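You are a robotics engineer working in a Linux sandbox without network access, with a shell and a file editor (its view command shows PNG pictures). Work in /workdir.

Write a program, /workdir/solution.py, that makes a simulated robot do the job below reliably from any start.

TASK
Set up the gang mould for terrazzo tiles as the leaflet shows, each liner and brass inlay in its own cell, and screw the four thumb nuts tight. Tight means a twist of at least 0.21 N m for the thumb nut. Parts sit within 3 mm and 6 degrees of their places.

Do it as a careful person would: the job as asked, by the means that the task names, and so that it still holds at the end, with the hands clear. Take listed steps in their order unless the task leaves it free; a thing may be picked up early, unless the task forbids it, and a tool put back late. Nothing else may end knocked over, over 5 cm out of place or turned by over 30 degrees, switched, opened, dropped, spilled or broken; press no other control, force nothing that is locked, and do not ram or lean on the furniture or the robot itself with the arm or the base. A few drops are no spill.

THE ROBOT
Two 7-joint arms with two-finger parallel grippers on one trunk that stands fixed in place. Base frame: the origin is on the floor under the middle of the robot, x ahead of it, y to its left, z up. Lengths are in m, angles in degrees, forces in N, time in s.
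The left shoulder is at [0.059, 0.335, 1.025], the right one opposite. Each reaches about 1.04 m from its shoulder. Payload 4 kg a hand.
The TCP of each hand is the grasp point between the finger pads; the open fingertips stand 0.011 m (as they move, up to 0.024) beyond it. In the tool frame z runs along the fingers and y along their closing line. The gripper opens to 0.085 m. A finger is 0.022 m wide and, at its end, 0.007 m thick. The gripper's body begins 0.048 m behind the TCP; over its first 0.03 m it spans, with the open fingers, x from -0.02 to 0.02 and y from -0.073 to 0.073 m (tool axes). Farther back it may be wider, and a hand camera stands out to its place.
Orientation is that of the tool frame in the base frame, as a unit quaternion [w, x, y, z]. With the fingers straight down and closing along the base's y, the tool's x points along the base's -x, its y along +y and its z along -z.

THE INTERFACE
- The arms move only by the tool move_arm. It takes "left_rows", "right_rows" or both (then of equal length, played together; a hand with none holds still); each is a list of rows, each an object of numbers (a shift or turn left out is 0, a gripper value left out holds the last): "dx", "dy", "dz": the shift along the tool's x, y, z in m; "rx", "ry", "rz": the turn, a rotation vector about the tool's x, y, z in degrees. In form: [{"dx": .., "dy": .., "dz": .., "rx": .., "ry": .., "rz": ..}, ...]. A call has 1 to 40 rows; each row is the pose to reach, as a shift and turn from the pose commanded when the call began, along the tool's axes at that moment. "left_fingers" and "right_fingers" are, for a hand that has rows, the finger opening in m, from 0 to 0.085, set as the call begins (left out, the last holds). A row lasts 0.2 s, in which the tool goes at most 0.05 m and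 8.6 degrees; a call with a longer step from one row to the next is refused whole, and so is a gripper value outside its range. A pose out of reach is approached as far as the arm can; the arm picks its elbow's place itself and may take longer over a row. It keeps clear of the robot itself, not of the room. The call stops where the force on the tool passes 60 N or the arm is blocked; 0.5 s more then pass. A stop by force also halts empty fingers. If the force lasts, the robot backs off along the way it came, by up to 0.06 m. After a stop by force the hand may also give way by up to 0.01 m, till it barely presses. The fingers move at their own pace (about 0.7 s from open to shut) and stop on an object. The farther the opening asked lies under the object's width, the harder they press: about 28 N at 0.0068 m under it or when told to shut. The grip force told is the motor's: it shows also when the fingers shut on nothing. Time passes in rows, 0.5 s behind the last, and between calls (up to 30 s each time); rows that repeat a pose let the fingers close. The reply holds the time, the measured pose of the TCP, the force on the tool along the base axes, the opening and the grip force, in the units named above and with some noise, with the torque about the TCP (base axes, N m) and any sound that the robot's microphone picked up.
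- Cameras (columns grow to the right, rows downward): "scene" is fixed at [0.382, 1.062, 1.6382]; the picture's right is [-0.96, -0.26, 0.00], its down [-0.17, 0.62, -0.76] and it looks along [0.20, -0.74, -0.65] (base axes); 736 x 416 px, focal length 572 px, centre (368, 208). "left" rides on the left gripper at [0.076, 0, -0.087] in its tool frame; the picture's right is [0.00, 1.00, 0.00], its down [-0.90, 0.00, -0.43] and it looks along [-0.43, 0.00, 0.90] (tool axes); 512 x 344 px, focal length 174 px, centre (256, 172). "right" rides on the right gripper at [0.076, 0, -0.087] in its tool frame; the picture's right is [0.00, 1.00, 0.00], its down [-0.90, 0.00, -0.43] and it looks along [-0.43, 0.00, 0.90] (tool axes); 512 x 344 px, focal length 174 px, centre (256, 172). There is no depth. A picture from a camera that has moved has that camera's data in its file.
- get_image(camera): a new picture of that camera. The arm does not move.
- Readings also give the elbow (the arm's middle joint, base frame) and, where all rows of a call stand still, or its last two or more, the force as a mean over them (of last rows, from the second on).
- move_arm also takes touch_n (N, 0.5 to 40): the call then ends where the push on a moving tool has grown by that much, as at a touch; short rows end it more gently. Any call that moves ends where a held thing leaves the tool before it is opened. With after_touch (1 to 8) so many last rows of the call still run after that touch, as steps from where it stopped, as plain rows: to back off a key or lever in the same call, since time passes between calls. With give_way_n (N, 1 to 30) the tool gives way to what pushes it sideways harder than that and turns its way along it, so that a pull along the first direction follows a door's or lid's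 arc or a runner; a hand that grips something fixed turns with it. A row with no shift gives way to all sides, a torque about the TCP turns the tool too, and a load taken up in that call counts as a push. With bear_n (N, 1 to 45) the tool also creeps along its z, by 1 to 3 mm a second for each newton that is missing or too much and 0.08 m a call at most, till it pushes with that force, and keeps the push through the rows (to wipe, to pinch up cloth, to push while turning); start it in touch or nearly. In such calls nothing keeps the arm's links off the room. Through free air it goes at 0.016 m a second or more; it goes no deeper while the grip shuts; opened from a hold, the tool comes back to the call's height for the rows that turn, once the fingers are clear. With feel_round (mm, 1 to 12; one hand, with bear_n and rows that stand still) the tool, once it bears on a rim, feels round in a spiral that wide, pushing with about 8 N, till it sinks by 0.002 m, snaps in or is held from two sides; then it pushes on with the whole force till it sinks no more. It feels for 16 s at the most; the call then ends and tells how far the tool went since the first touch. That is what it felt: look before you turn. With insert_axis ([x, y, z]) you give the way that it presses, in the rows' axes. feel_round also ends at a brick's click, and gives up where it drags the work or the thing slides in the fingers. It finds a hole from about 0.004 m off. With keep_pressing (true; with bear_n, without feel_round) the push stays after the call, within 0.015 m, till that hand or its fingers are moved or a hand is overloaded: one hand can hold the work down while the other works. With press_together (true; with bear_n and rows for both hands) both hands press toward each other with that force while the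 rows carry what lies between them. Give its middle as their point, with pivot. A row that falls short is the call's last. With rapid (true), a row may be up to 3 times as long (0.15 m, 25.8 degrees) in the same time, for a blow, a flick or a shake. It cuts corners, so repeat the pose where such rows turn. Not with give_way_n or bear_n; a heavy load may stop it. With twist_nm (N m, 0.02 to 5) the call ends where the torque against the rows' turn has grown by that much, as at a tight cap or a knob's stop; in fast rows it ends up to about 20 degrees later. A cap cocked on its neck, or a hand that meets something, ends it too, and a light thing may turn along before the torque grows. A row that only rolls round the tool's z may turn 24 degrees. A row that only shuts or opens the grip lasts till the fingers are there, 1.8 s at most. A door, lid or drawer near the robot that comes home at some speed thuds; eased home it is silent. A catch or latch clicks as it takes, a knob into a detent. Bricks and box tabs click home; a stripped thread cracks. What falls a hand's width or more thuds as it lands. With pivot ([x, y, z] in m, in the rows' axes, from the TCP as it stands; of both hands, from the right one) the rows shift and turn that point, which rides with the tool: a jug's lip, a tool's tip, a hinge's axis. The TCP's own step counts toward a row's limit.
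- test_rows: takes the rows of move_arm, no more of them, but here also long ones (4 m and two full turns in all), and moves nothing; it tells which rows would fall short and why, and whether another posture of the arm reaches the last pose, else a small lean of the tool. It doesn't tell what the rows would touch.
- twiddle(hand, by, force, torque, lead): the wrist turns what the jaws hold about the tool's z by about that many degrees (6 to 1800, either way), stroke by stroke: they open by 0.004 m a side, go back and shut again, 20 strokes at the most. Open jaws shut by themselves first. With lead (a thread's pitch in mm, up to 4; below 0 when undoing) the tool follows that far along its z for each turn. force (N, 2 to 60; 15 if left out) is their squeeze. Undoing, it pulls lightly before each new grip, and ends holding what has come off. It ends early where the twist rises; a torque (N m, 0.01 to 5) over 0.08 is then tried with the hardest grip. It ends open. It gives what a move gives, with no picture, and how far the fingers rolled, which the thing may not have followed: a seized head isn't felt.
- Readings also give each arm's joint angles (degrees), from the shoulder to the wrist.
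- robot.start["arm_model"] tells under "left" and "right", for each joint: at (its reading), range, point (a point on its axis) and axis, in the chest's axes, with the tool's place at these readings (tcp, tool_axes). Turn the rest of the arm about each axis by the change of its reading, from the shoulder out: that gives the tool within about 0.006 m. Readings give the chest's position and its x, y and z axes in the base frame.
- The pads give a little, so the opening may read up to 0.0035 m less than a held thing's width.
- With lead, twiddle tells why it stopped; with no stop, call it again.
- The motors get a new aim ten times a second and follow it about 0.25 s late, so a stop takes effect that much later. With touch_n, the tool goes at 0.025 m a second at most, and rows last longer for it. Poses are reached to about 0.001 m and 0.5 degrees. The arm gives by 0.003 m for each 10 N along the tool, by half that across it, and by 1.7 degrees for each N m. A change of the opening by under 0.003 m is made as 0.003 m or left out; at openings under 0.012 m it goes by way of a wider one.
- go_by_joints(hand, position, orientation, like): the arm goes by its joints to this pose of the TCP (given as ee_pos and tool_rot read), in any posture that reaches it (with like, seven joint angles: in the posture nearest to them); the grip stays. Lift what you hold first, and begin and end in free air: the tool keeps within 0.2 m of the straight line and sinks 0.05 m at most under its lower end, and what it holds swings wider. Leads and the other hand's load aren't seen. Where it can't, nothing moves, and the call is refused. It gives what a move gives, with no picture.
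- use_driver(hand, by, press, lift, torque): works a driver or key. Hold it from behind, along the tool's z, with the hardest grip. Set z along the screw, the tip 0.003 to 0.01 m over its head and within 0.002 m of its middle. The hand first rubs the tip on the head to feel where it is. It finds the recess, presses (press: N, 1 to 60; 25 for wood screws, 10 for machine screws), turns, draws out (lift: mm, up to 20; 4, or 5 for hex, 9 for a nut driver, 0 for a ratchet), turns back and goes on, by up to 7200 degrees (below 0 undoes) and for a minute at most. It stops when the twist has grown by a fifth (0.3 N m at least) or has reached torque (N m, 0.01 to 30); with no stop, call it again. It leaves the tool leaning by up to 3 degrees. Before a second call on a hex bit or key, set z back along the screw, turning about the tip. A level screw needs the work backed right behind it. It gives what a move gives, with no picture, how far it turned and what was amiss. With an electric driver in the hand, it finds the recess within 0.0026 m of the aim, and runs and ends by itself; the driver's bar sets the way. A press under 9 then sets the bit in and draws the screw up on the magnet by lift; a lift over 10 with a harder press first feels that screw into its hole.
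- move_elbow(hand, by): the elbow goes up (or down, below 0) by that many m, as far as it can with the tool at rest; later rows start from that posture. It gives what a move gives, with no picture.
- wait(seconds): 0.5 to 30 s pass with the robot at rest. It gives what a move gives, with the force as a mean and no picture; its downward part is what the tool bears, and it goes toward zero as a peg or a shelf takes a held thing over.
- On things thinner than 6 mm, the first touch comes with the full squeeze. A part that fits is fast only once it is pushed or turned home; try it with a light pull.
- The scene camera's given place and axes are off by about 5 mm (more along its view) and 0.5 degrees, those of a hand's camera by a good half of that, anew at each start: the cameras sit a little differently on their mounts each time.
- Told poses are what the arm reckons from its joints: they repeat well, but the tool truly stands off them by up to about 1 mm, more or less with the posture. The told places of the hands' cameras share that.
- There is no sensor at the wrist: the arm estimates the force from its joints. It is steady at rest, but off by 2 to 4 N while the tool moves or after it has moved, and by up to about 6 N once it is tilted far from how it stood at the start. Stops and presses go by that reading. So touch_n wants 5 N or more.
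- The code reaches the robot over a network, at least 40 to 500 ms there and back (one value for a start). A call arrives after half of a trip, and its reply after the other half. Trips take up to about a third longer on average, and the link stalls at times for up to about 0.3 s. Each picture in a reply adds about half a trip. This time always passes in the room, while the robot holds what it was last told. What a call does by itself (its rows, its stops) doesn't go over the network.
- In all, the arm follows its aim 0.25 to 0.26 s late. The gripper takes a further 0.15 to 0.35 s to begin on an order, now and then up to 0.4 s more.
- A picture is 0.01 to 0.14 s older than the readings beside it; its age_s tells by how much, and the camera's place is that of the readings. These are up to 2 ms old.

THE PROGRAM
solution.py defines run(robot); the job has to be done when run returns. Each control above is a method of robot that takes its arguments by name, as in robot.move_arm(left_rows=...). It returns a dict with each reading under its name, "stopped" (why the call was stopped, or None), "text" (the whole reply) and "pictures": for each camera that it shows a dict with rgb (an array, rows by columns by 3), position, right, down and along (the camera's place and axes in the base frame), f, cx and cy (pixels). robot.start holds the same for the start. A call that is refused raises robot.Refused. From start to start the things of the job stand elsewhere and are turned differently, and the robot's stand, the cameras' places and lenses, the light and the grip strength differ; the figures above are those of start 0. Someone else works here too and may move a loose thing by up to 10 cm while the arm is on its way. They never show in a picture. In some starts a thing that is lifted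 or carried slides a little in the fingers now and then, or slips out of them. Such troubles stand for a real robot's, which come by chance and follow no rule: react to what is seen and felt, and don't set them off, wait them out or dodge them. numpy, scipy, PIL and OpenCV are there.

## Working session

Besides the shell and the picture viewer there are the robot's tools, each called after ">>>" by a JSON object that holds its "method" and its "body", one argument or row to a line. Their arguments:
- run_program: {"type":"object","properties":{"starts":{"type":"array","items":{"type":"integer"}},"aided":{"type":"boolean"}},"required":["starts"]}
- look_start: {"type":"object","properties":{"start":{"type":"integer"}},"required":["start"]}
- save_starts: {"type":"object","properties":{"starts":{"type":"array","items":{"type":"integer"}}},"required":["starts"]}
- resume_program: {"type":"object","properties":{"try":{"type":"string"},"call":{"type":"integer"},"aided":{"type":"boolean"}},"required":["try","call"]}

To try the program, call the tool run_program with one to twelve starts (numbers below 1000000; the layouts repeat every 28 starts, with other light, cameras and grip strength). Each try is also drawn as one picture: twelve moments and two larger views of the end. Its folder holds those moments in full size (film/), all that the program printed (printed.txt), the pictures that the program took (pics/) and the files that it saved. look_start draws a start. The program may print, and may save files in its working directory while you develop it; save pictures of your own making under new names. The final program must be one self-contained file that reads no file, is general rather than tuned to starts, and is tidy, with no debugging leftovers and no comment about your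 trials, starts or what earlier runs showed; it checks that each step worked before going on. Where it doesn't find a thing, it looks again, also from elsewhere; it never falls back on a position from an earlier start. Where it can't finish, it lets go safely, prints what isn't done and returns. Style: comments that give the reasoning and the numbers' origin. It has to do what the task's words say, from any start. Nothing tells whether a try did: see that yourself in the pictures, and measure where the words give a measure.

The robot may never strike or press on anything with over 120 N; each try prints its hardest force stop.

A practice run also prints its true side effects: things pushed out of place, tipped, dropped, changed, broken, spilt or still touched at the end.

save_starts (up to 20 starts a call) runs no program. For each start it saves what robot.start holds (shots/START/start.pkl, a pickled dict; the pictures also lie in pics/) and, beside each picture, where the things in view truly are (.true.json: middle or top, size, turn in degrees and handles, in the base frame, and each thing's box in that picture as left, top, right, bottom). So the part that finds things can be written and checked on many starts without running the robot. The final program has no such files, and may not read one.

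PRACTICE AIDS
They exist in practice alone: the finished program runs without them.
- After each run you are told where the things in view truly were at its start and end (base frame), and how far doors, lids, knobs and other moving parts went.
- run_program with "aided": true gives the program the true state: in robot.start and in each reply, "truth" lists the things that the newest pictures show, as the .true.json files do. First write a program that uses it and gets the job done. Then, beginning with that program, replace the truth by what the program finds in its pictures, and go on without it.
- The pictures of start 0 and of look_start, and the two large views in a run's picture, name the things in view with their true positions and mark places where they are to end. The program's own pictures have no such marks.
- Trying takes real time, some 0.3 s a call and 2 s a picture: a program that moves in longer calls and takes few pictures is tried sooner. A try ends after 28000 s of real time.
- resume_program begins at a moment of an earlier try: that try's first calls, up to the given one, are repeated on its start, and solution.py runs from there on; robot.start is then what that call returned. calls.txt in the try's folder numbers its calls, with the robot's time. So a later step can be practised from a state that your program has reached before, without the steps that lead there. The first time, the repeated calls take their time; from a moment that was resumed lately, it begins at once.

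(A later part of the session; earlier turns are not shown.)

```bash
cd /workdir; cat src/30_vision.py src/35_find.py
```

```text
# ---------------------------------------------------------------------------
# Pictures, and fitting a model's edges to them
# ---------------------------------------------------------------------------

# Colours are told apart relative to the bench's wood, which takes out the light and
# the camera's cast. Each is a box in (red over blue, green over both, brightness),
# all as logarithms; brass is the wall's colour or the dark inside of an inlay.
COLOURS = {
    "wood": [((-0.2, -0.12, -1.2), (0.4, 0.12, 0.5))],
    "white": [((-0.6, -0.2, 0.18), (-0.16, 0.15, 9))],
    "grey": [((-0.7, -0.2, -1.7), (-0.17, 0.15, 0.15))],
    "dark": [((-0.7, -0.3, -9), (-0.15, 0.2, -0.42)), ((-0.7, -0.3, -9), (0.15, 0.2, -1.2))],
    "blue": [((-9, -0.3, -9), (-0.72, 0.2, 9))],
    "green": [((-9, 0.2, -9), (0.15, 9, 9))],
    "red": [((0.25, -9, -9), (9, -0.3, 9))],
    "yellow": [((0.5, 0.12, -0.6), (9, 9, 9))],
    "brass": [((0.42, -0.2, -9), (9, 9, -0.3)), ((-9, -9, -9), (9, 9, -1.9))],
}


class View:
    """One picture of a hand camera, with what is needed to measure in it."""

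    def __init__(self, picture, lens, opening):
        self.rgb = np.ascontiguousarray(picture["rgb"], np.uint8)
        self.focal = picture["f"]
        self.centre = np.array([picture["cx"], picture["cy"]]) - 0.5  # pixel middles
        axes = np.column_stack([picture["right"], picture["down"], picture["along"]])
        self.told = shift(*picture["position"])
        self.told[:3, :3] = Rotation.from_matrix(axes).as_matrix()
        self.tool = self.told @ inv(CAMERA)   # finer than the rounded quaternion
        self.lens, self.opening = lens, opening
        smooth = cv2.GaussianBlur(self.rgb.astype(np.float32), (0, 0), 0.6)
        self.slopes = np.concatenate([cv2.Sobel(smooth, cv2.CV_32F, i, 1 - i, scale=1 / 8)
                                      for i in (1, 0)], 2).astype(np.float16)
        # The hand's model is coarse, so its picture is grown by three pixels.
        hand = self.outline(hand_shape(opening).in_view, self.tool)
        self.free = cv2.dilate(hand, np.ones((7, 7))) == 0

    @property
    def camera(self):
        return self.told @ self.lens.mount

    @property
    def eye(self):
        return self.camera[:3, 3]

    def project(self, points):
        local = apply(inv(self.camera), points)
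        return self.focal * local[..., :2] / np.maximum(local[..., 2:], 1e-3) + self.centre

    def on_level(self, pixels, z):
        """Where the sight lines through these pixels meet the height z."""
        flat_rays = (np.asarray(pixels, float) - self.centre) / self.focal
        rays = np.concatenate([flat_rays, np.ones_like(flat_rays[..., :1])], -1)
        rays = rays @ self.camera[:3, :3].T
        return self.eye + rays * ((z - self.eye[2]) / np.minimum(rays[..., 2:], -1e-3))

    def pick(self, image, pixels, *layer):
        """The image's values at the nearest pixels; zero at and beyond its border."""
        column, row = np.moveaxis(pixels.round().astype(int), -1, 0)
        height, width = self.free.shape
        inside = (column > 2) & (row > 2) & (column < width - 3) & (row < height - 3)
        return image[(*layer, row * inside, column * inside)] * inside

    def outline(self, solids, pose):
        """A mask of the pixels that these solids cover."""
        mask = np.zeros(self.rgb.shape[:2], np.uint8)
        for solid in solids:
            corners = np.clip(self.project(apply(pose, solid.corners)), -5000, 5000)
            cv2.fillConvexPoly(mask, cv2.convexHull(corners.round().astype(np.int32)), 1)
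        return mask

    def tones(self):
        red, green, blue = cv2.split(np.log(cv2.GaussianBlur(self.rgb, (0, 0), 0.7) + np.float32(8)))
        return cv2.merge([red - blue, green - (red + blue) / 2, (red + green + blue) / 3])

    def masks(self):
        tones = self.tones() - self.lens.wood
        return {name: sum(cv2.inRange(tones, *box) // 255 for box in boxes) > 0
                for name, boxes in COLOURS.items()}

    def ridges(self):
        """For eight directions: how clear an edge runs within about a pixel, from 0 to 255."""
        slopes, layers = self.slopes.astype(np.float32), []
        grid = np.stack(np.meshgrid(*map(np.arange, self.free.shape[::-1])), -1).astype(np.float32)
        normals = polygon(1, 16)[:8].astype(np.float32)
        steep = [np.linalg.norm(slopes[..., :3] * x + slopes[..., 3:] * y, axis=-1) for x, y in normals]
        for i, across in enumerate(steep):
            ahead, behind = (cv2.remap(across, grid + s * normals[i], None, cv2.INTER_LINEAR)
                             for s in (1, -1))
            peak = (across >= np.maximum(ahead, behind)) & (across > 1.5 * steep[i - 4])
            clear = peak * (across > Matches.FAINT) * across / (across + Matches.CLEAR)
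            layers.append(0.5 * cv2.dilate(clear, np.ones((3, 3))) + cv2.blur(clear, (3, 3)))
        return (np.clip(layers, 0, 1) * 255).astype(np.uint8) * self.free

    def hidden(self, points, things):
        """Which points lie off the picture, behind the hand or behind (shape, pose) things."""
        hidden, camera = ~self.pick(self.free, self.project(points)), self.eye
        for shape, pose in things:
            back = inv(pose)
            eye, local = apply(back, camera), apply(back, points)
            rays, ways = unit(local - eye), shape.middles - eye
            near = (ways ** 2).sum(1) - (rays @ ways.T) ** 2 < shape.radii ** 2
            for i in np.flatnonzero(near.any(0)):
                some = near[:, i] & ~hidden
                # Shrunk a little, so that a solid does not hide its own edges.
                hidden[some] = shape.solids[i].hides(eye, local[some], -0.25 * MM)
        return hidden

    def edges_of(self, shape, pose, others=()):
        """The samples of a shape's edges that this picture should show."""
        samples = shape.samples
        sight = unit(apply(inv(pose), self.eye) - samples[:, :3])
        a, b = (samples[:, 6:9] * sight).sum(1), (samples[:, 9:12] * sight).sum(1)
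        samples = samples[np.where(samples[:, 13] > 0, a * b < 0, np.maximum(a, b) > 0.03)]
        return samples[~self.hidden(apply(pose, samples[:, :3]), [(shape, pose), *others])]

    def lay(self, samples, pose):
        """Pixel, normal and length in pixels of edge samples."""
        pixels = self.project(apply(pose, samples[:, :3]))
        ahead = self.project(apply(pose, samples[:, :3] + samples[:, 3:6] * samples[:, 12:13]))
        along = ahead - pixels
        return pixels, unit(along)[:, ::-1] * (1, -1), np.linalg.norm(along, axis=1)

    def contrast(self, pixels, normals):
        """The change of colour per pixel across an edge, and that along it."""
        low = np.clip(pixels.min((0, 1)).astype(int) - 2, 0, np.array(self.free.shape[::-1]) - 4)
        high = np.maximum(pixels.max((0, 1)).astype(int) + 4, low + 4)
        slopes = self.slopes[low[1]:high[1], low[0]:high[0]].astype(np.float32)
        where = (pixels - low).astype(np.float32)
        dx, dy = (cv2.remap(slopes[..., i:i + 3], where, None, cv2.INTER_CUBIC) for i in (0, 3))
        nx, ny = normals[..., :1], normals[..., 1:]
        across = np.linalg.norm(dx * nx + dy * ny, axis=-1)
        along = np.linalg.norm(dx * ny - dy * nx, axis=-1)
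        return across, along


class Lens:
    """What is learnt about one camera: its true pose, seen from its told one, and its cast."""

    def __init__(self):
        self.mount, self.wood = np.eye(4), None

    def learn_wood(self, views):
        """Bare wood is the commonest warm, fairly bright tone in pictures of the bench."""
        tones = np.concatenate([view.tones()[:170:3, 130:380:3].reshape(-1, 3) for view in views])
        warm = (tones[:, 0] > 0.12) & (tones[:, 0] < 0.8) & (np.abs(tones[:, 1]) < 0.15)
        bright = tones[:, 2] > np.percentile(tones[warm, 2], 15)
        self.wood = np.median(tones[warm & bright], 0)


class Matches:
    """The edges that a picture shows near a model's edges, up to three for each sample."""

    STEP = 0.5      # pixels between the points of a profile
    FAINT = 3.0     # grey levels per pixel: about what grain and wood figure give
    CLEAR = 10.0    # an edge of this contrast counts half

    def __init__(self, view, samples, pose, reach):
        self.view, self.samples = view, samples
        self.pixels, self.normals, length = view.lay(samples, pose)
        self.length = np.minimum(length, 3.0)
        offsets = np.arange(-reach - self.STEP, reach + 1.5 * self.STEP, self.STEP)
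        normals = self.normals[:, None]
        across, along = view.contrast(self.pixels[:, None] + normals * offsets[:, None], normals)
        before, here, after = across[:, :-2], across[:, 1:-1], across[:, 2:]
        peak = (here > before) & (here >= after) & (here > self.FAINT)
        peak &= here > 1.5 * along[:, 1:-1]
        where = offsets[1:-1] + self.STEP * 0.5 * (before - after) / np.minimum(
            before - 2 * here + after, -1e-6)
        strength = np.where(peak, here / (here + self.CLEAR), 0.0)
        best = np.argsort(-strength, axis=1)[:, :3]
        self.strength = np.take_along_axis(strength, best, 1)
        self.offset = np.take_along_axis(np.where(peak, where, 0.0), best, 1)

    def errors(self, pose, scale):
        """Points, their misses in pixels, and weights that fade out beyond the scale."""
        points = apply(pose, self.samples[:, :3])
        moved = ((self.view.project(points) - self.pixels) * self.normals).sum(1)
        miss = moved[:, None] - self.offset
        weight = self.strength * np.exp(-0.5 * (miss / scale) ** 2)
        rows, best = np.arange(len(miss)), weight.argmax(1)
        return points, miss[rows, best], weight[rows, best] * self.length

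    def gradient(self, points):
        """How each miss changes as its point moves in the room."""
        local = apply(inv(self.view.camera), points)
        depth = local[:, 2:]
        outward = (self.normals * local[:, :2]).sum(1, keepdims=True) / depth
        return (np.c_[self.normals, -outward] * self.view.focal / depth) @ self.view.camera[:3, :3].T


def lever(points, gradient, frame):
    """Change of the misses with a small step of the points in the given frame."""
    local, pull = apply(inv(frame), points), gradient @ frame[:3, :3]
    return np.c_[pull, np.cross(local, pull)]


def spread(x, y, z, rx, ry, rz):
    """Standard deviations of a pose along and about its own axes, from mm and degrees."""
    return np.array([x * MM, y * MM, z * MM, rx * DEG, ry * DEG, rz * DEG])


# Neighbouring samples of an edge err together, so a pixel of edge tells far less
# than its own scatter suggests; this weighs the picture against what is known.
PIXEL_NOISE = 1.0


class Fit:
    """A pose with the share of the model's visible edge length that the pictures confirm."""

    def __init__(self, pose, support=0.0, length=0.0):
        self.pose, self.support, self.length = pose, support, length


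def fit_shape(shape, start, views, loose, others=(), reaches=(6, 3, 2), axes=np.eye(4)):
    """Fit a pose to the pictures, within the deviations `loose` along the shape's `axes`."""
    pose, matches = start, []
    for reach in reaches:
        seen = [(view, view.edges_of(shape, pose, others)) for view in views]
        matches = [Matches(view, samples, pose, reach) for view, samples in seen if len(samples)]
        for scale in np.array([0.6, 0.45, 0.3, 0.3]) * reach:
            normal = np.diag(loose ** -2.0)
            pull = -to_step(inv(start @ axes) @ pose @ axes) / loose ** 2
            for match in matches:
                points, miss, weight = match.errors(pose, scale)
                rate = lever(points, match.gradient(points), pose @ axes)
                weight = weight / max(PIXEL_NOISE, scale) ** 2
                normal = normal + rate.T @ (rate * weight[:, None])
                pull = pull - rate.T @ (miss * weight)
            pose = pose @ axes @ from_step(np.linalg.solve(normal, pull)) @ inv(axes)
    length = sum(match.length.sum() for match in matches)
    support = sum(match.errors(pose, 0.7)[2].sum() for match in matches)
    return Fit(pose, support / max(length, 1.0), length)


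def fit_mount(views):
    """Find the camera's true place on its mount from where it sees the open finger pads."""
    lens, prior = views[0].lens, spread(1.6, 1.6, 3, 0.2, 0.2, 0.2) ** -2.0   # its usual error
    for reach in (8, 5, 3, 2, 2):
        matches = [Matches(view, pad_edges(view.opening), view.tool, reach) for view in views]
        for scale in np.array([0.6, 0.45, 0.3, 0.3]) * reach:
            normal, pull = np.diag(prior), -prior * to_step(lens.mount)
            for match in matches:
                points, miss, weight = match.errors(match.view.tool, scale)
                rate = -lever(points, match.gradient(points), match.view.camera)
                weight = weight / max(PIXEL_NOISE, scale) ** 2
                normal = normal + rate.T @ (rate * weight[:, None])
                pull = pull - rate.T @ (miss * weight)
            lens.mount = lens.mount @ from_step(np.linalg.solve(normal, pull))


# ---------------------------------------------------------------------------
# Finding parts: colour says where to try, the edges say what lies there and how
# ---------------------------------------------------------------------------

TABLE, FRONT = 0.740, 0.502          # the bench's top and its near edge
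BOARD = TABLE + 9 * MM               # the boards on which the small parts are laid out
LEVELS = (TABLE, BOARD, BOARD + 8 * MM)   # the third is the rack's battens
BENCH = np.array([(0.47, -0.72), (0.95, 0.76)])   # the part of it that the hands can reach
CELL = 2 * MM                        # grid of the colour maps
FOUND = 0.22                         # least merit of a true find


def level_grid(area, z):
    xs, ys = (np.arange(low, high, CELL) for low, high in area.T)
    return np.stack([*np.meshgrid(xs, ys), np.full((len(ys), len(xs)), z)], -1)


def nearness(view, points):
    """Near pictures count most: they are the sharpest and show the least sheen."""
    return ((points - view.eye) ** 2).sum(-1) ** -3


def colour_map(colour, views, area, z):
    """For each place at height z, the share of the pictures that show this colour there."""
    points = level_grid(area, z)
    hits, total = np.zeros((2, *points.shape[:2]), np.float32)
    for view in views:
        pixels = view.project(points)
        weight = view.pick(view.free, pixels) * nearness(view, points)
        hits += weight * view.pick(view.masks[colour], pixels)
        total += weight
    return hits / np.maximum(total, 1.0), points


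def footprint(kind, yaw):
    """A filter that answers 1 to a patch with the kind's outline and nothing around it."""
    half = int(np.hypot(*kind.size[:2]) / 2 / CELL) + 6
    corners = apply(turn(Z, yaw), kind.corners)[:, :2] / CELL + half
    inside = np.zeros((2 * half + 1,) * 2, np.uint8)
    cv2.fillConvexPoly(inside, cv2.convexHull(corners.round().astype(np.int32)), 1)
    ring = cv2.dilate(inside, np.ones((11, 11))) - cv2.dilate(inside, np.ones((3, 3)))
    return (inside / inside.sum() - 0.7 * ring / ring.sum()).astype(np.float32)


def guesses(kind, views, area, count, taken=()):
    """Level poses at which the kind's colour fills its outline, best first."""
    oblong = kind.size[:2].max() > 1.3 * kind.size[:2].min()
    yaws = np.arange(0, 180, max(3.0, 0.6 / kind.size[:2].max())) if oblong else [0.0]
    top = PLATE * MM if kind is BASE else kind.size[2] * (1.0 if kind.size[0] > 0.2 else 0.7)
    levels = [TABLE] if kind is BASE else LEVELS[::2] if kind.size[0] > 0.2 else [BOARD]
    best = None
    for level in levels:
        seen, points = colour_map(kind.colour, views, area, level + top)
        for other, pose in taken:
            local = apply(inv(pose), points)[..., :2]
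            seen[(np.abs(local) < other.size[:2] / 2 + 2 * MM).all(-1)] = 0
        for yaw in yaws:
            score = cv2.filter2D(seen, -1, footprint(kind, yaw), borderType=cv2.BORDER_CONSTANT)
            layer = np.stack([score, np.full_like(score, yaw), np.full_like(score, level)], -1)
            best = layer if best is None else np.where(layer[..., :1] > best[..., :1], layer, best)
    poses = []
    while len(poses) < count and best[..., 0].max() > 0.25:
        at = np.unravel_index(best[..., 0].argmax(), seen.shape)
        poses.append(flat(*points[at][:2], best[at][2], best[at][1]))
        local = apply(inv(poses[-1]), points)[..., :2]
        best[(np.abs(local) < 0.7 * kind.size[:2] + 3 * MM).all(-1), 0] = 0
    return poses


def best_views(kind, pose, views, count):
    """The pictures that show the most of a part's edges."""
    lengths = [view.lay(view.edges_of(kind.shape, pose), pose)[2].sum() for view in views]
    return [views[i] for i in np.argsort(lengths)[::-1][:count] if lengths[i] > 0.2 * max(lengths)]


def merit(kind, fit, views):
    """Edge support, lowered where the part's outline is not filled by its colour."""
    shares = []
    for view in views:
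        covered = (view.outline(kind.shape.solids, fit.pose) > 0) & view.free
        shares.append((view.masks[kind.colour][covered].sum(), covered.sum()))
    hits, total = np.sum(shares, 0)
    return fit.support * min(1.0, 0.2 + hits / max(total, 1))


def attitudes(kind, guess):
    """The ways in which a part may lie at a guessed place: (pose, possible heights)."""
    long = kind.size[0] > 0.1
    if kind.period < 180:
        yaws = np.arange(0, max(kind.period, 1), 10)
    else:
        yaws = [flip + off * (1.5 if long else 4) for flip in range(0, kind.period, 180)
                for off in range(-2, 3)]
    levels = {BASE: [TABLE], DIVIDERS: [BOARD]}.get(kind, LEVELS[::2] if long else LEVELS[:2])
    middle = apply(guess, kind.middle)
    for yaw in yaws:
        level = flat(*middle[:2], 0, yaw_of(guess) + yaw)
        yield level, levels
        # A small part may lean, with its low edge on the bench and its foot on a board's edge.
        if kind.size[0] < 0.07:
            leans = (13,) if kind.size[0] > 0.04 else (19, 32)
            for axis, lean in itertools.product((X, -X, Y, -Y), leans):
                pose = shift(*middle[:2]) @ turn(axis, lean) @ shift(*-kind.middle) @ turn(Z, yaw_of(level))
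                yield raised(pose, -apply(pose, kind.corners)[:, 2].min()), [TABLE]


def sweep(kind, pose, heights, views, others):
    """The best of all small shifts of a pose, by the edges and the colour under the model."""
    steps = np.arange(-9, 10, 1.5) * MM
    offsets = np.array(list(itertools.product(steps, steps, heights)))
    edges, colour, lengths = 0.0, 0.0, 1e-6
    middle = raised(pose, np.mean(heights))
    for view in views:
        samples = view.edges_of(kind.shape, middle, others)
        pixels, normals, length = view.lay(samples, middle)
        if not len(samples):
            continue
        some = np.linspace(0, len(samples) - 1, 150 if kind.size[0] > 0.1 else 70).astype(int)
        layer = np.round(np.arctan2(normals[some, 1], normals[some, 0]) / np.pi * 8).astype(int) % 8
        points = np.r_[apply(pose, samples[some, :3]), apply(pose, kind.body)]
        pixels = view.project(points + offsets[:, None])
        edges += length.sum() * view.pick(view.ridges, pixels[:, :len(some)], layer).mean(1) / 255
        free = view.pick(view.free, pixels[:, len(some):])
        hits = view.pick(view.masks[kind.colour], pixels[:, len(some):]) * free
        colour += length.sum() * hits.sum(1) / np.maximum(free.sum(1), 1)
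        lengths += length.sum()
    score = np.zeros(len(offsets)) + edges / lengths * (0.3 + colour / lengths)
    return score.max(), shift(*offsets[score.argmax()]) @ pose


def leeway(kind, pose, far=3.0):
    """How freely a fit may move a part: one that lies flat stays flat and on its level."""
    tilt = 6 if tilt_of(pose) > 2 else 0.05
    return spread(far, far, 1.5, tilt, tilt, 2 * far if kind.period else 0.01)


def identify(kind, guess, views, others):
    """The best pose of a kind of part near a guessed one, with its merit."""
    views = best_views(kind, guess, views, 3)
    if not views:
        return 0.0, guess
    rough = [sweep(kind, pose, heights, views[:2], others) for pose, heights in attitudes(kind, guess)]
    rough = [pose for _, pose in sorted(rough, key=lambda entry: -entry[0])]
    level = [pose for pose in rough if tilt_of(pose) < 1]
    leaning = [pose for pose in rough if tilt_of(pose) > 1]
    fine = []
    for pose in level[:3] + leaning[:3]:
        fit = fit_shape(kind.shape, pose, views, leeway(kind, pose), others, (3, 2, 1.5))
        # A leaning fit has more freedom to match by chance, so it has to be clearly better.
        doubt = 1.0 if tilt_of(pose) < 1 else 0.93 if tilt_of(fit.pose) > 10 else 0.0
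        fine.append((merit(kind, fit, views) * doubt, fit.pose))
    return max(fine, key=lambda entry: entry[0])


def find_board(kind, load, views):
    """The pose of the board under these points: its rim is a step up in the wood's brightness."""
    reach = kind.size[:2] + 0.02
    points = level_grid(np.array([load.mean(0)[:2] - reach, load.mean(0)[:2] + reach]), BOARD)
    steps, total = np.zeros((2, 2, *points.shape[:2]), np.float32)
    for view in views:
        pixels, tones = view.project(points), view.tones() - view.lens.wood
        wood = view.free & (cv2.inRange(tones, *COLOURS["wood"][0]) > 0)
        bright = view.pick(tones[..., 2], pixels)
        weight = view.pick(wood, pixels) * nearness(view, points)
        for axis in (0, 1):
            both = np.minimum(np.roll(weight, 1, 1 - axis), np.roll(weight, -1, 1 - axis))
            step = np.roll(bright, -1, 1 - axis) - np.roll(bright, 1, 1 - axis)
            steps[axis] += both * np.clip(step, -0.15, 0.15)
            total[axis] += both
    steps /= np.maximum(total, 1.0)
    best = -np.inf, None
    half = int(np.hypot(*kind.size[:2]) / 2 / CELL) + 2
    for yaw in np.arange(-8, 8.1, 0.7):
        corners = apply(turn(Z, yaw), np.c_[rectangle(*kind.size[:2]), np.zeros(4)])[:, :2]
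        score = 0.0
        for i, (axis, sign) in enumerate(((1, 1), (0, -1), (1, -1), (0, 1))):
            line = np.zeros((2 * half + 1,) * 2, np.uint8)
            ends = ((corners[[i, (i + 1) % 4]] / CELL + half) * 16).round().astype(int)
            cv2.line(line, *map(tuple, ends.tolist()), 255, 1, cv2.LINE_AA, 4)
            edge = cv2.filter2D(sign * steps[axis], -1, line / np.float32(line.sum()))
            score = score + np.sqrt(np.maximum(edge, 0))   # four fair edges beat one strong one
        for point in load:
            local = apply(turn(Z, -yaw), point - points)[..., :2]
            score += 0.3 / len(load) * (np.abs(local) < kind.size[:2] / 2 + 0.015).all(-1)
        score[points[..., 0] - kind.size[0] / 2 < FRONT + 0.015] = 0   # not the bench's own edge
        at = np.unravel_index(score.argmax(), score.shape)
        best = max(best, (score[at], flat(*points[at][:2], TABLE, yaw)), key=lambda entry: entry[0])
    return best[1]
```

```bash
cd /workdir; cat src/40_arms.py src/50_plan.py src/55_seats.py
```

```text
# ---------------------------------------------------------------------------
# The arms
# ---------------------------------------------------------------------------

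HANDS = ("left", "right")
SIGN = {"left": 1, "right": -1}          # the right arm is the left one's mirror image
DOWN = turn(Y, 180)                      # fingers down, camera toward the robot
UPPER_ARM, FOREARM, WRIST = 0.4208, 0.3143, 0.3095   # lengths, from the arm model
REACH = 0.731                            # shoulder to wrist, with the elbow still bent by 12 degrees
OPEN = 0.085


def shoulder(hand):
    return np.array([0.06, 0.33 * SIGN[hand], 1.025])


def posture(hand, tools):
    """For tool poses (one or many): shoulder-to-wrist distance and joint angles, elbow up."""
    mirror = np.array([1, SIGN[hand], 1])
    axes = tools[..., :3, :3] * mirror * mirror[:, None]
    way = (tools[..., :3, 3] - WRIST * tools[..., :3, 2] - shoulder(hand)) * mirror
    stretch = np.linalg.norm(way, axis=-1)
    span = np.clip(stretch, 0.2, UPPER_ARM + FOREARM - 1e-4)
    heading = np.arctan2(way[..., 1], way[..., 0])
    lift = np.arccos(way[..., 2] / stretch) - np.arccos(
        (UPPER_ARM ** 2 + span ** 2 - FOREARM ** 2) / (2 * UPPER_ARM * span))
    bend = np.arccos((span ** 2 - UPPER_ARM ** 2 - FOREARM ** 2) / (2 * UPPER_ARM * FOREARM))
    forearm = Rotation.from_euler("ZY", np.stack([heading, lift + bend], -1).reshape(-1, 2))
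    wrist = np.swapaxes(forearm.as_matrix().reshape(axes.shape), -1, -2) @ axes
    joints = [-heading, lift, 0 * lift, bend, np.arctan2(wrist[..., 1, 2], wrist[..., 0, 2]),
              np.arccos(np.clip(wrist[..., 2, 2], -1, 1)), np.arctan2(-wrist[..., 2, 1], wrist[..., 2, 0])]
    return stretch, np.stack(joints, -1) / DEG


def tool_pose(position, twist, lean=np.zeros(3)):
    """Fingers down, leant by a rotation vector and then twisted about the vertical (degrees)."""
    return shift(*position) @ turn(Z, twist) @ turn(lean, 1) @ DOWN


def twist_and_lean(tool):
    twist = yaw_of(tool @ DOWN)
    return twist, to_step(turn(Z, -twist) @ tool @ DOWN)[3:] / DEG


def within_reach(hand, tool):
    """The tool pose, drawn level toward the shoulder as far as its reach demands."""
    way = tool[:3, 3] - WRIST * tool[:3, 2] - shoulder(hand)
    level = np.linalg.norm(way[:2])
    excess = level - np.sqrt(max(REACH ** 2 - way[2] ** 2, 0.01))
    return shift(*(-way[:2] / level * excess)) @ tool if excess > 0 else tool


def path(hand, start, goal, pace=0.04, swing=8.0):
    """Poses from start to goal, at most `pace` m and `swing` degrees apart."""
    (twist, lean), (last_twist, last_lean) = twist_and_lean(start), twist_and_lean(goal)
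    # The last joint cannot go round, so the twist goes the way that this joint has to.
    change = posture(hand, goal)[1] - posture(hand, start)[1]
    wanted = -SIGN[hand] * (change[6] + change[0] + 0.5 * change[4])
    twisting = wanted + wrap(last_twist - twist - wanted)
    if max(apart(start, goal) / np.array([0.1, 15])) < 1:
        twisting = wrap(twisting)
    way, leaning = goal[:3, 3] - start[:3, 3], last_lean - lean
    angle = np.hypot(np.linalg.norm(leaning), twisting)
    for count in itertools.count(int(max(np.linalg.norm(way) / pace, angle / swing)) + 1):
        poses = [within_reach(hand, tool_pose(
            start[:3, 3] + share * way, twist + share * twisting, lean + share * leaning))
            for share in np.arange(1, count + 1) / count]
        steps = np.array([apart(a, b) for a, b in zip([start] + poses, poses)])
        if (steps.max(0) < (0.049, 8.5)).all() or count > 150:   # a row's limits
            return poses


def passable(hand, poses):
    """Whether the wrist can follow these poses: off its stops and never straight."""
    wrist = posture(hand, np.array(poses))[1][:, 4:]
    return (np.abs(wrist) < (150, 115, 168)).all() and wrist[:, 1].min() > 12 and (
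        np.abs(np.diff(wrist, axis=0)) < 35).all()


class Arm:
    """One arm with its gripper and camera."""

    STICK = spread(0.3, 0.3, 0.3, 0.12, 0.12, 0.12)   # how far the tool comes to rest off its aim

    def __init__(self, robot, hand, readings):
        self.robot, self.hand, self.readings = robot, hand, readings
        self.lens = Lens()
        self.resync()

    @property
    def pose(self):
        w, x, y, z = self.readings[self.hand + "_tool_rot"]
        pose = shift(*self.readings[self.hand + "_ee_pos"])
        pose[:3, :3] = Rotation.from_quat([x, y, z, w]).as_matrix()
        return pose

    @property
    def joints(self):
        return np.array(self.readings[self.hand + "_joint angles"])

    @property
    def opening(self):
        return self.readings[self.hand + "_gripper_width"]

    @property
    def force(self):
        mean = self.readings.get(self.hand + "_mean force")
        return np.array(mean or self.readings[self.hand + "_force"])

    def note(self, reply):
        for hand in HANDS:
            self.readings.pop(hand + "_mean force", None)
        self.readings.update(reply)
        return reply["stopped"]

    def resync(self):
        """Take the measured pose for the commanded one, from which rows are counted."""
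        self.aim, self.doubt = self.pose, np.diag(self.STICK ** 2)

    def follow(self, goal):
        """Keep track of the commanded pose over a free move, with a Kalman filter.

        Rows are relative, so a slight error of the aim's turn grows into a shift on a
        long move; and a single reading is off by as much as the joints stick.
        """
        back = inv(goal) @ self.aim
        carry = np.kron(np.eye(2), back[:3, :3])
        carry[:3, 3:] = np.cross(back[:3, 3], back[:3, :3].T).T
        doubt = carry @ self.doubt @ carry.T + np.diag((0.3 * self.STICK) ** 2)
        gain = doubt @ np.linalg.inv(doubt + np.diag(self.STICK ** 2))
        self.aim = goal @ from_step(gain @ to_step(inv(goal) @ self.pose))
        self.doubt = doubt - gain @ doubt

    def rows(self, poses):
        steps = [to_step(inv(self.aim) @ pose) / (1, 1, 1, DEG, DEG, DEG) for pose in poses]
        return [dict(zip(("dx", "dy", "dz", "rx", "ry", "rz"), map(float, step))) for step in steps]

    def play(self, poses, fingers=None, free=True, **options):
        """Go through the poses, one a row; returns why the arm stopped early, if it did."""
        if fingers is not None:
            options[self.hand + "_fingers"] = float(np.clip(fingers, 0.0, OPEN))
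        while poses:
            # A call has 40 rows at most, and a row's rotation must stay under half a turn.
            count = next((i for i, pose in enumerate(poses[:40])
                          if apart(self.aim, pose)[1] > 170), min(len(poses), 40))
            batch, poses = poses[:count], poses[count:]
            options[self.hand + "_rows"] = self.rows(batch)
            stopped = self.note(self.robot.move_arm(**options))
            if stopped or "bear_n" in options or apart(batch[-1], self.pose)[0] > 4 * MM:
                self.resync()
            elif free and not poses:
                self.follow(batch[-1])
            else:
                self.aim = batch[-1]
            if stopped:
                return stopped
        return None

    def move(self, *goals, pace=0.04, **options):
        poses = []
        for goal in goals:
            poses += path(self.hand, poses[-1] if poses else self.aim, goal, pace)
        return self.play(poses + poses[-1:], **options)

    def swing(self, goal):
        """Go by the joints into the elbow-up posture, which leaves the wrist the most play."""
        goal = within_reach(self.hand, goal)
        x, y, z, w = Rotation.from_matrix(goal[:3, :3]).as_quat()
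        try:
            self.note(self.robot.go_by_joints(
                hand=self.hand, position=goal[:3, 3].tolist(), orientation=[w, x, y, z],
                like=posture(self.hand, goal)[1].tolist()))
        except self.robot.Refused:
            return False
        self.resync()
        return True

    def look(self):
        picture = self.robot.get_image(camera=self.hand)["pictures"][self.hand]
        return View(picture, self.lens, self.opening)


# ---------------------------------------------------------------------------
# Planning: which hand takes a part, how, and whether it has to set it down on the way
# ---------------------------------------------------------------------------

class Thing:
    def __init__(self, kind, pose):
        self.kind, self.pose = kind, pose

    @property
    def middle(self):
        return apply(self.pose, self.kind.middle)


class Room:
    """Everything that a hand could run into."""

    # Behind the parts stand the leaflet, which leans back, and a cloth: hands keep out.
    BACK = Shape().lump([(x + lean, y, z) for x in (915, 1400) for y in (-900, 900)
                         for lean, z in ((0, 785), (100, 1100))])

    def __init__(self, things):
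        placed = [(thing.kind.shape, thing.pose) for thing in things] + [(self.BACK, np.eye(4))]
        self.planes, boxes = [], []
        for shape, pose in placed:
            for solid in shape.solids:
                self.planes.append(np.c_[solid.normals, solid.offsets] @ inv(pose))
                corners = apply(pose, solid.corners)
                boxes.append((corners.min(0) - 0.01, corners.max(0) + 0.01))
        self.lows, self.highs = np.swapaxes(boxes, 0, 1)

    def gaps(self, points):
        """How far each point is from the nearest thing, up to 10 mm."""
        shape, points = points.shape[:-1], points.reshape(-1, 3)
        gaps = np.minimum(points[:, 2] - TABLE, 0.01)
        for i in np.flatnonzero(((self.lows < points.max(0)) & (self.highs > points.min(0))).all(1)):
            near = np.flatnonzero(((points > self.lows[i]) & (points < self.highs[i])).all(1))
            planes = self.planes[i]
            gaps[near] = np.minimum(gaps[near], (points[near] @ planes[:, :3].T + planes[:, 3]).max(1))
        return gaps.reshape(shape)


def wire(solid, spacing):
    """Points along a solid's edges and diagonals."""
    ends = solid.corners[ConvexHull(solid.corners).simplices]
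    shares = np.linspace(0, 1, int(2 * solid.radius / spacing) + 2)[:, None, None, None]
    points = (ends * shares + np.roll(ends, 1, 1) * (1 - shares)).reshape(-1, 3)
    points = np.r_[solid.corners, points]
    return points[np.unique((points / spacing).round(), axis=0, return_index=True)[1]]


@functools.cache
def hand_points(opening):
    """Points on the hand at an opening in whole mm, closest on the fingers."""
    points = np.concatenate([wire(solid, solid.radius / 6) for solid in hand_at(opening).solids])
    return points[points[:, 2] > -0.15]


def form_grips(name, width, y, low, high, floors):
    faces = {"round": 12, "square": 2, "hexagon": 3}[name]
    return [(0, y, face * 180 / faces, width, low, high, floors) for face in range(faces)]


def grips_of(kind):
    """Pairs of faces to grip: place, closing direction, width, foot, top, fingertip heights (mm)."""
    if kind is SIDES:
        return [(x, 0, 90, BAR[1], 0, SIDE, (5, 12)) for x in (0, -15, 15, -28, 28)]
    if kind is STRAPS:
        return [(x, 0, 90, BAR[1], 0, STRAP, (-1.5, 1)) for x in (0, -12, 12)]
    if kind is DIVIDERS:
        return [(0, 0, 90, 7.8, 0, 41, (20, 30)), (0, 0, 0, 33, 27.5, 41, (29.5,))]
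    if kind is NUTS:   # each pad on two teeth
        return [(0, 0, angle, 30.4, 2.7, NUT, (3.5,)) for angle in range(15, 180, 30)]
    if kind in INLAYS.values():
        return form_grips(kind.name.split()[0], kind.size[0] / MM, 0, 0, INLAY, (4, 10))
    # A liner. Fingers hardly fit between two of them, so there it is held by its boss.
    colour = kind.colour
    boss = form_grips(FORMS[colour], BOSSES[colour], BOSS_Y, LINER, BOSS, (LINER + 1,)) if colour in FORMS else []
    return [(0, y, 0, 48.3, 0, LINER, (2,)) for y in (12, 0)] + [(0, 0, 90, 68.3, 0, LINER, (2,))] + boss


class Grasps:
    """All ways to hold a kind of part: tool poses in its frame, widths and costs.

    The hand may lean about its closing line, which keeps the pads flat on the part
    and draws the wrist back toward the shoulder; most of the mould is out of reach
    of an upright hand. A lean above zero puts the camera on the upper side.
    """

    def __init__(self, kind):
        pad = np.array(list(itertools.product(np.arange(-10.5, 11), np.arange(0.5, PAD[1]))))
        tools, widths, costs = [], [], []
        for x, y, closing, width, foot, top, floors in grips_of(kind):
            for lean, floor in itertools.product(range(-30, 51, 5), floors):
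                sin, cos = np.sin(lean * DEG), np.cos(lean * DEG)
                tip = floor + PAD[0] / 2 * abs(sin)
                along, up = pad @ (-cos, sin), tip + pad @ (sin, cos)
                touching = (up > foot) & (up < top)
                if touching.sum() < 30:
                    continue
                # The patch in which pad and part touch is centred on the grip's place.
                local = (shift(-along[touching].mean() * MM, 0, tip * MM) @ turn(Y, lean) @ DOWN
                         @ shift(z=-tip_ahead(width * MM)))
                cost = (lean / (25 if lean > 0 else 14)) ** 2 + 100 / touching.sum() + (x / 22) ** 2
                for flip in (-90, 90):
                    tool = flat(x * MM, y * MM, 0, closing + flip) @ local
                    points = apply(tool, hand_points(round(width + 4)))
                    if min(solid.gap(points).min() for solid in kind.shape.solids) > 0.5 * MM:
                        tools.append(tool), widths.append(width * MM), costs.append(cost)
        self.tools, self.widths, self.costs = map(np.array, (tools, widths, costs))


grasps_of = functools.cache(Grasps)


def strain(hand, tools, rise):
    """The cost of tool poses for an arm that must also get `rise` above them; inf if it can't."""
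    stretch, joints = posture(hand, tools)
    stretch = np.maximum(stretch, posture(hand, raised(tools, rise))[0])
    roll, pitch, spin = np.moveaxis(np.abs(joints[..., 4:]), -1, 0)
    able = (stretch < REACH - 0.004) & (roll < 110) & (pitch > 18) & (pitch < 110) & (spin < 160)
    able &= tools[..., 2, 2] < -0.6
    cost = (np.maximum(stretch - 0.70, 0) / 0.03) ** 2 + (np.maximum(spin - 120, 0) / 50) ** 2
    return np.where(able, cost + (np.maximum(35 - pitch, 0) / 20) ** 2, np.inf)


def crowding(room, tool, width, way):
    """The cost of the fingers' nearness to other things, and the play that suits them best."""
    if room.gaps(apply(tool, hand_points(round(width / MM)))).min() < 0.6 * MM:
        return np.inf, 0.0
    best = 0.0, 0.0
    for play in (6 * MM, 4 * MM, 2.5 * MM, 1.6 * MM):   # on each side of the part
        if play <= best[0]:
            break
        points = apply(tool, hand_points(round(min(width + 2 * play, OPEN) / MM)))
        points = points[points[:, 2] < TABLE + 0.15]
        # Heights are better known than places, so the check starts a little way up.
        track = points + np.array([3, 9, 16, 25, 36, 50])[:, None, None] * MM * way
        best = max(best, (min(play, room.gaps(track).min()), play))
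    return ((1.8 * MM / best[0]) ** 2 if best[0] > 0.9 * MM else np.inf), best[1]


def way_in(pose):
    """The direction from which the hand comes to a part: its own upright, if it stands."""
    return pose[:3, 2] if tilt_of(pose) < 50 else Z


class Site:
    """Poses of a part, with the cost of each grasp there (hand by pose by grasp).

    The check for collisions is slow, so it is made only for entries that look best.
    """

    def __init__(self, kind, poses, room, rise=0.03):
        self.grasps, self.poses, self.room = grasps_of(kind), np.array(poses), room
        tools = self.poses[:, None] @ self.grasps.tools
        self.costs = np.array([strain(hand, tools, rise) for hand in HANDS])
        self.plays = {}

    def settled(self, pose, grasp):
        """True if this entry's cost is final already; it is made so otherwise."""
        if (pose, grasp) in self.plays:
            return True
        cost, self.plays[pose, grasp] = crowding(
            self.room, self.tool(pose, grasp), self.grasps.widths[grasp], way_in(self.poses[pose]))
        self.costs[:, pose, grasp] += cost
        return False

    def tool(self, pose, grasp):
        return self.poses[pose] @ self.grasps.tools[grasp]


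class Carry:
    """One planned pick and place."""

    def __init__(self, hand, grasp, source, start, goal, end):
        self.hand, self.grip = HANDS[hand], source.grasps.tools[grasp]
        self.width, self.end, self.target = source.grasps.widths[grasp], end, goal.poses[end]
        self.sound = all([source.settled(start, grasp), goal.settled(end, grasp)])
        self.take_play, self.leave_play = source.plays[start, grasp], goal.plays[end, grasp]
        self.cost = source.costs[hand, start, grasp] + goal.costs[hand, end, grasp] + source.grasps.costs[grasp]
        if self.sound:
            ends = [raised(tool, 0.05) for tool in (source.tool(start, grasp), goal.tool(end, grasp))]
            if not passable(self.hand, path(self.hand, *ends)):
                goal.costs[hand, end, grasp], self.sound = np.inf, False


def cheapest(costs):
    return np.unravel_index(costs.argmin(), costs.shape)


def plan_direct(source, goal, limit=np.inf):
    for _ in range(1500):
        total = source.costs + goal.costs + source.grasps.costs
        hand, end, grasp = cheapest(total)
        if not total.min() < limit:
            break
        carry = Carry(hand, grasp, source, 0, goal, end)
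        if carry.sound:
            return carry
    return None


def plan_relay(source, spots, goal):
    """The first leg of the best way by one of the free spots, and the cost of both legs."""
    for _ in range(500):
        first = source.costs + spots.costs + source.grasps.costs
        second = spots.costs + goal.costs.min(1, keepdims=True) + source.grasps.costs
        total = first.min((0, 2)) + second.min((0, 2))
        spot = total.argmin()
        if not np.isfinite(total[spot]):
            break
        there = Carry(*cheapest(first[:, spot]), source, 0, spots, spot)
        hand, grasp = cheapest(second[:, spot])
        on = Carry(hand, grasp, spots, spot, goal, goal.costs[hand, :, grasp].argmin())
        if there.sound and on.sound:
            return there, total[spot]
    return None, np.inf


def free_spots(kind, room, base):
    """Poses at which a part would stand flat and clear: on the bench, a board or the base."""
    long = kind.size[0] > 0.1
    outline = rectangle(*kind.size[:2]) if long else polygon(np.hypot(*kind.size[:2]) / 2, 4, first=45) * 1.1
    shares = np.linspace(-1, 1, 40 if long else 9)
    patch = np.array([(*(outline.max(0) * (u, v)), 0) for u in shares for v in (-1, -0.5, 0, 0.5, 1)])
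    grid = np.array(list(itertools.product(np.arange(-0.36, 0.37, 0.02), np.arange(-0.18, 0.13, 0.01))))
    spots = []
    for level, yaw in itertools.product((BOARD, TABLE, base[2, 3] + PLATE * MM), (0, 90) if long else (0,)):
        places = apply(levelled(base), np.c_[grid, np.zeros(len(grid))]) * (1, 1, 0) + level * Z
        points = places[:, None] + apply(turn(Z, yaw_of(base) + yaw), patch)
        borne = (room.gaps(points - 3 * MM * Z) < 0).all(1) & (points[..., 0].min(1) > FRONT + 0.02)
        space = room.gaps(points + 12 * MM * Z).min(1) + room.gaps(points + 3 * MM * Z).min(1)
        for i in np.argsort(-space * borne, kind="stable")[:(borne & (space > 10 * MM)).sum()]:
            if all(np.linalg.norm(places[i] - spot[:3, 3]) > 0.05 for spot in spots):
                spots.append(flat(*places[i], yaw_of(base) + yaw))
    spots.sort(key=lambda spot: np.linalg.norm(spot[:2, 3] - base[:2, 3] + (0.05, 0)))
    return [spot @ turn(Z, yaw) for spot in spots[:16] for yaw in range(0, 360, 180 if long else 30)]


def alike(kind, pose):
    """The poses in which a part looks the same as in this one."""
    return [pose @ turn(Z, yaw) for yaw in range(0, 360, kind.period or 15)]


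def plan_carry(thing, targets, rise, room, base):
    """The next carry for a part, whether it ends at a target, and the cost of the whole way."""
    source, goal = Site(thing.kind, [thing.pose], room), Site(thing.kind, targets, room, rise)
    extra = 2.0   # what setting a part down and taking it anew is worth
    direct = plan_direct(source, goal)
    cost = direct.cost if direct else np.inf
    if cost > extra + 3:
        spots = free_spots(thing.kind, room, base)
        relay, both = plan_relay(source, Site(thing.kind, spots, room), goal) if spots else (None, cost)
        if both + extra < cost:
            return relay, False, both + extra
    return direct, True, cost


# ---------------------------------------------------------------------------
# The leaflet: where each part goes, in the order of its steps
# ---------------------------------------------------------------------------

class Seat:
    """A place in the mould. `entry` is how far above it a part first meets what guides it."""

    def __init__(self, name, kind, x, y, z, yaw, entry, on=None):
        self.name, self.kind, self.on = name, kind, on
        self.local, self.entry = flat(x * MM, y * MM, z * MM, yaw), entry * MM
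        self.thing = None   # the part that sits here


def leaflet():
    """The seats, step by step, in the base's frame (an inlay's in its liner's)."""
    lines = {"pin side": STUDS[-1][1], "plain side": STUDS[0][1]}
    liners = {colour: Seat(colour + " liner", LINERS[colour], cell * PITCH, 0, PLATE, 0, PIN_TOP - PLATE)
              for colour, cell in CELLS.items()}
    return [
        [Seat("slotted side, " + name, SIDES, 0, y, PLATE, 180 * (y > 0), STUD_TOP - PLATE)
         for name, y in lines.items()],
        # Green has no boss to hold it by, so it comes first, while it has no neighbours.
        [liners[colour] for colour in ("green", "red", "blue", "yellow")],
        [Seat(kind.name, kind, 0, BOSS_Y, LINER, 0, BOSS - LINER, liners[colour])
         for colour, kind in INLAYS.items()],
        [Seat(f"divider {slot + 3}", DIVIDERS, slot * PITCH, 0, PLATE, 90, SIDE) for slot in range(-2, 3)],
        [Seat("strap, " + name, STRAPS, 0, y, PLATE + SIDE, 0, STUD_TOP - PLATE - SIDE)
         for name, y in lines.items()],
        [Seat(f"thumb nut {i + 1}", NUTS, x, y, PLATE + SIDE + STRAP, 0, STUD_TOP - PLATE - SIDE - STRAP)
         for i, (x, y) in enumerate(STUDS)],
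    ]


def working_place(base, room):
    """Where to slide the base so that the hands reach its far side best.

    It stays within 45 mm and 12 degrees of where it was, and 4 mm off other things.
    """
    rim = np.array([(*point, 0) for point in np.linspace(
        rectangle(*BASE.size[:2]), np.roll(rectangle(*BASE.size[:2]), 1, 0), 30).reshape(-1, 2)])
    rim = np.r_[rim + 5 * MM * Z, rim + PLATE * MM * Z]
    moves = [step for step in itertools.product(range(-44, 1, 2), range(-40, 41, 8), range(-12, 13, 2))
             if np.hypot(*step[:2]) < 45]
    poses = np.array([[shift(x * MM * share, y * MM * share) @ base @ turn(Z, yaw * share)
                       for share in (0.5, 1)] for x, y, yaw in moves])
    points = np.einsum("nsij,pj->nspi", poses[..., :3, :3], rim) + poses[..., None, :3, 3]
    least = min(4 * MM, room.gaps(apply(base, rim)).min())
    poses = poses[room.gaps(points).min((1, 2)) >= least, 1]
    far = np.sign(base[0, 1])
    seats = poses @ flat(0, far * STUDS[-1][1] * MM, PLATE * MM, 0)
    site = Site(SIDES, seats, room, 0.05)
    cost = np.minimum((site.costs + site.grasps.costs).min((0, 2)), 100 + 1000 * seats[:, 0, 3])
    way = np.array([apart(base, pose) for pose in poses])
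    return poses[(cost + (way[:, 0] / 0.08) ** 2 + (way[:, 1] / 20) ** 2).argmin()]
```

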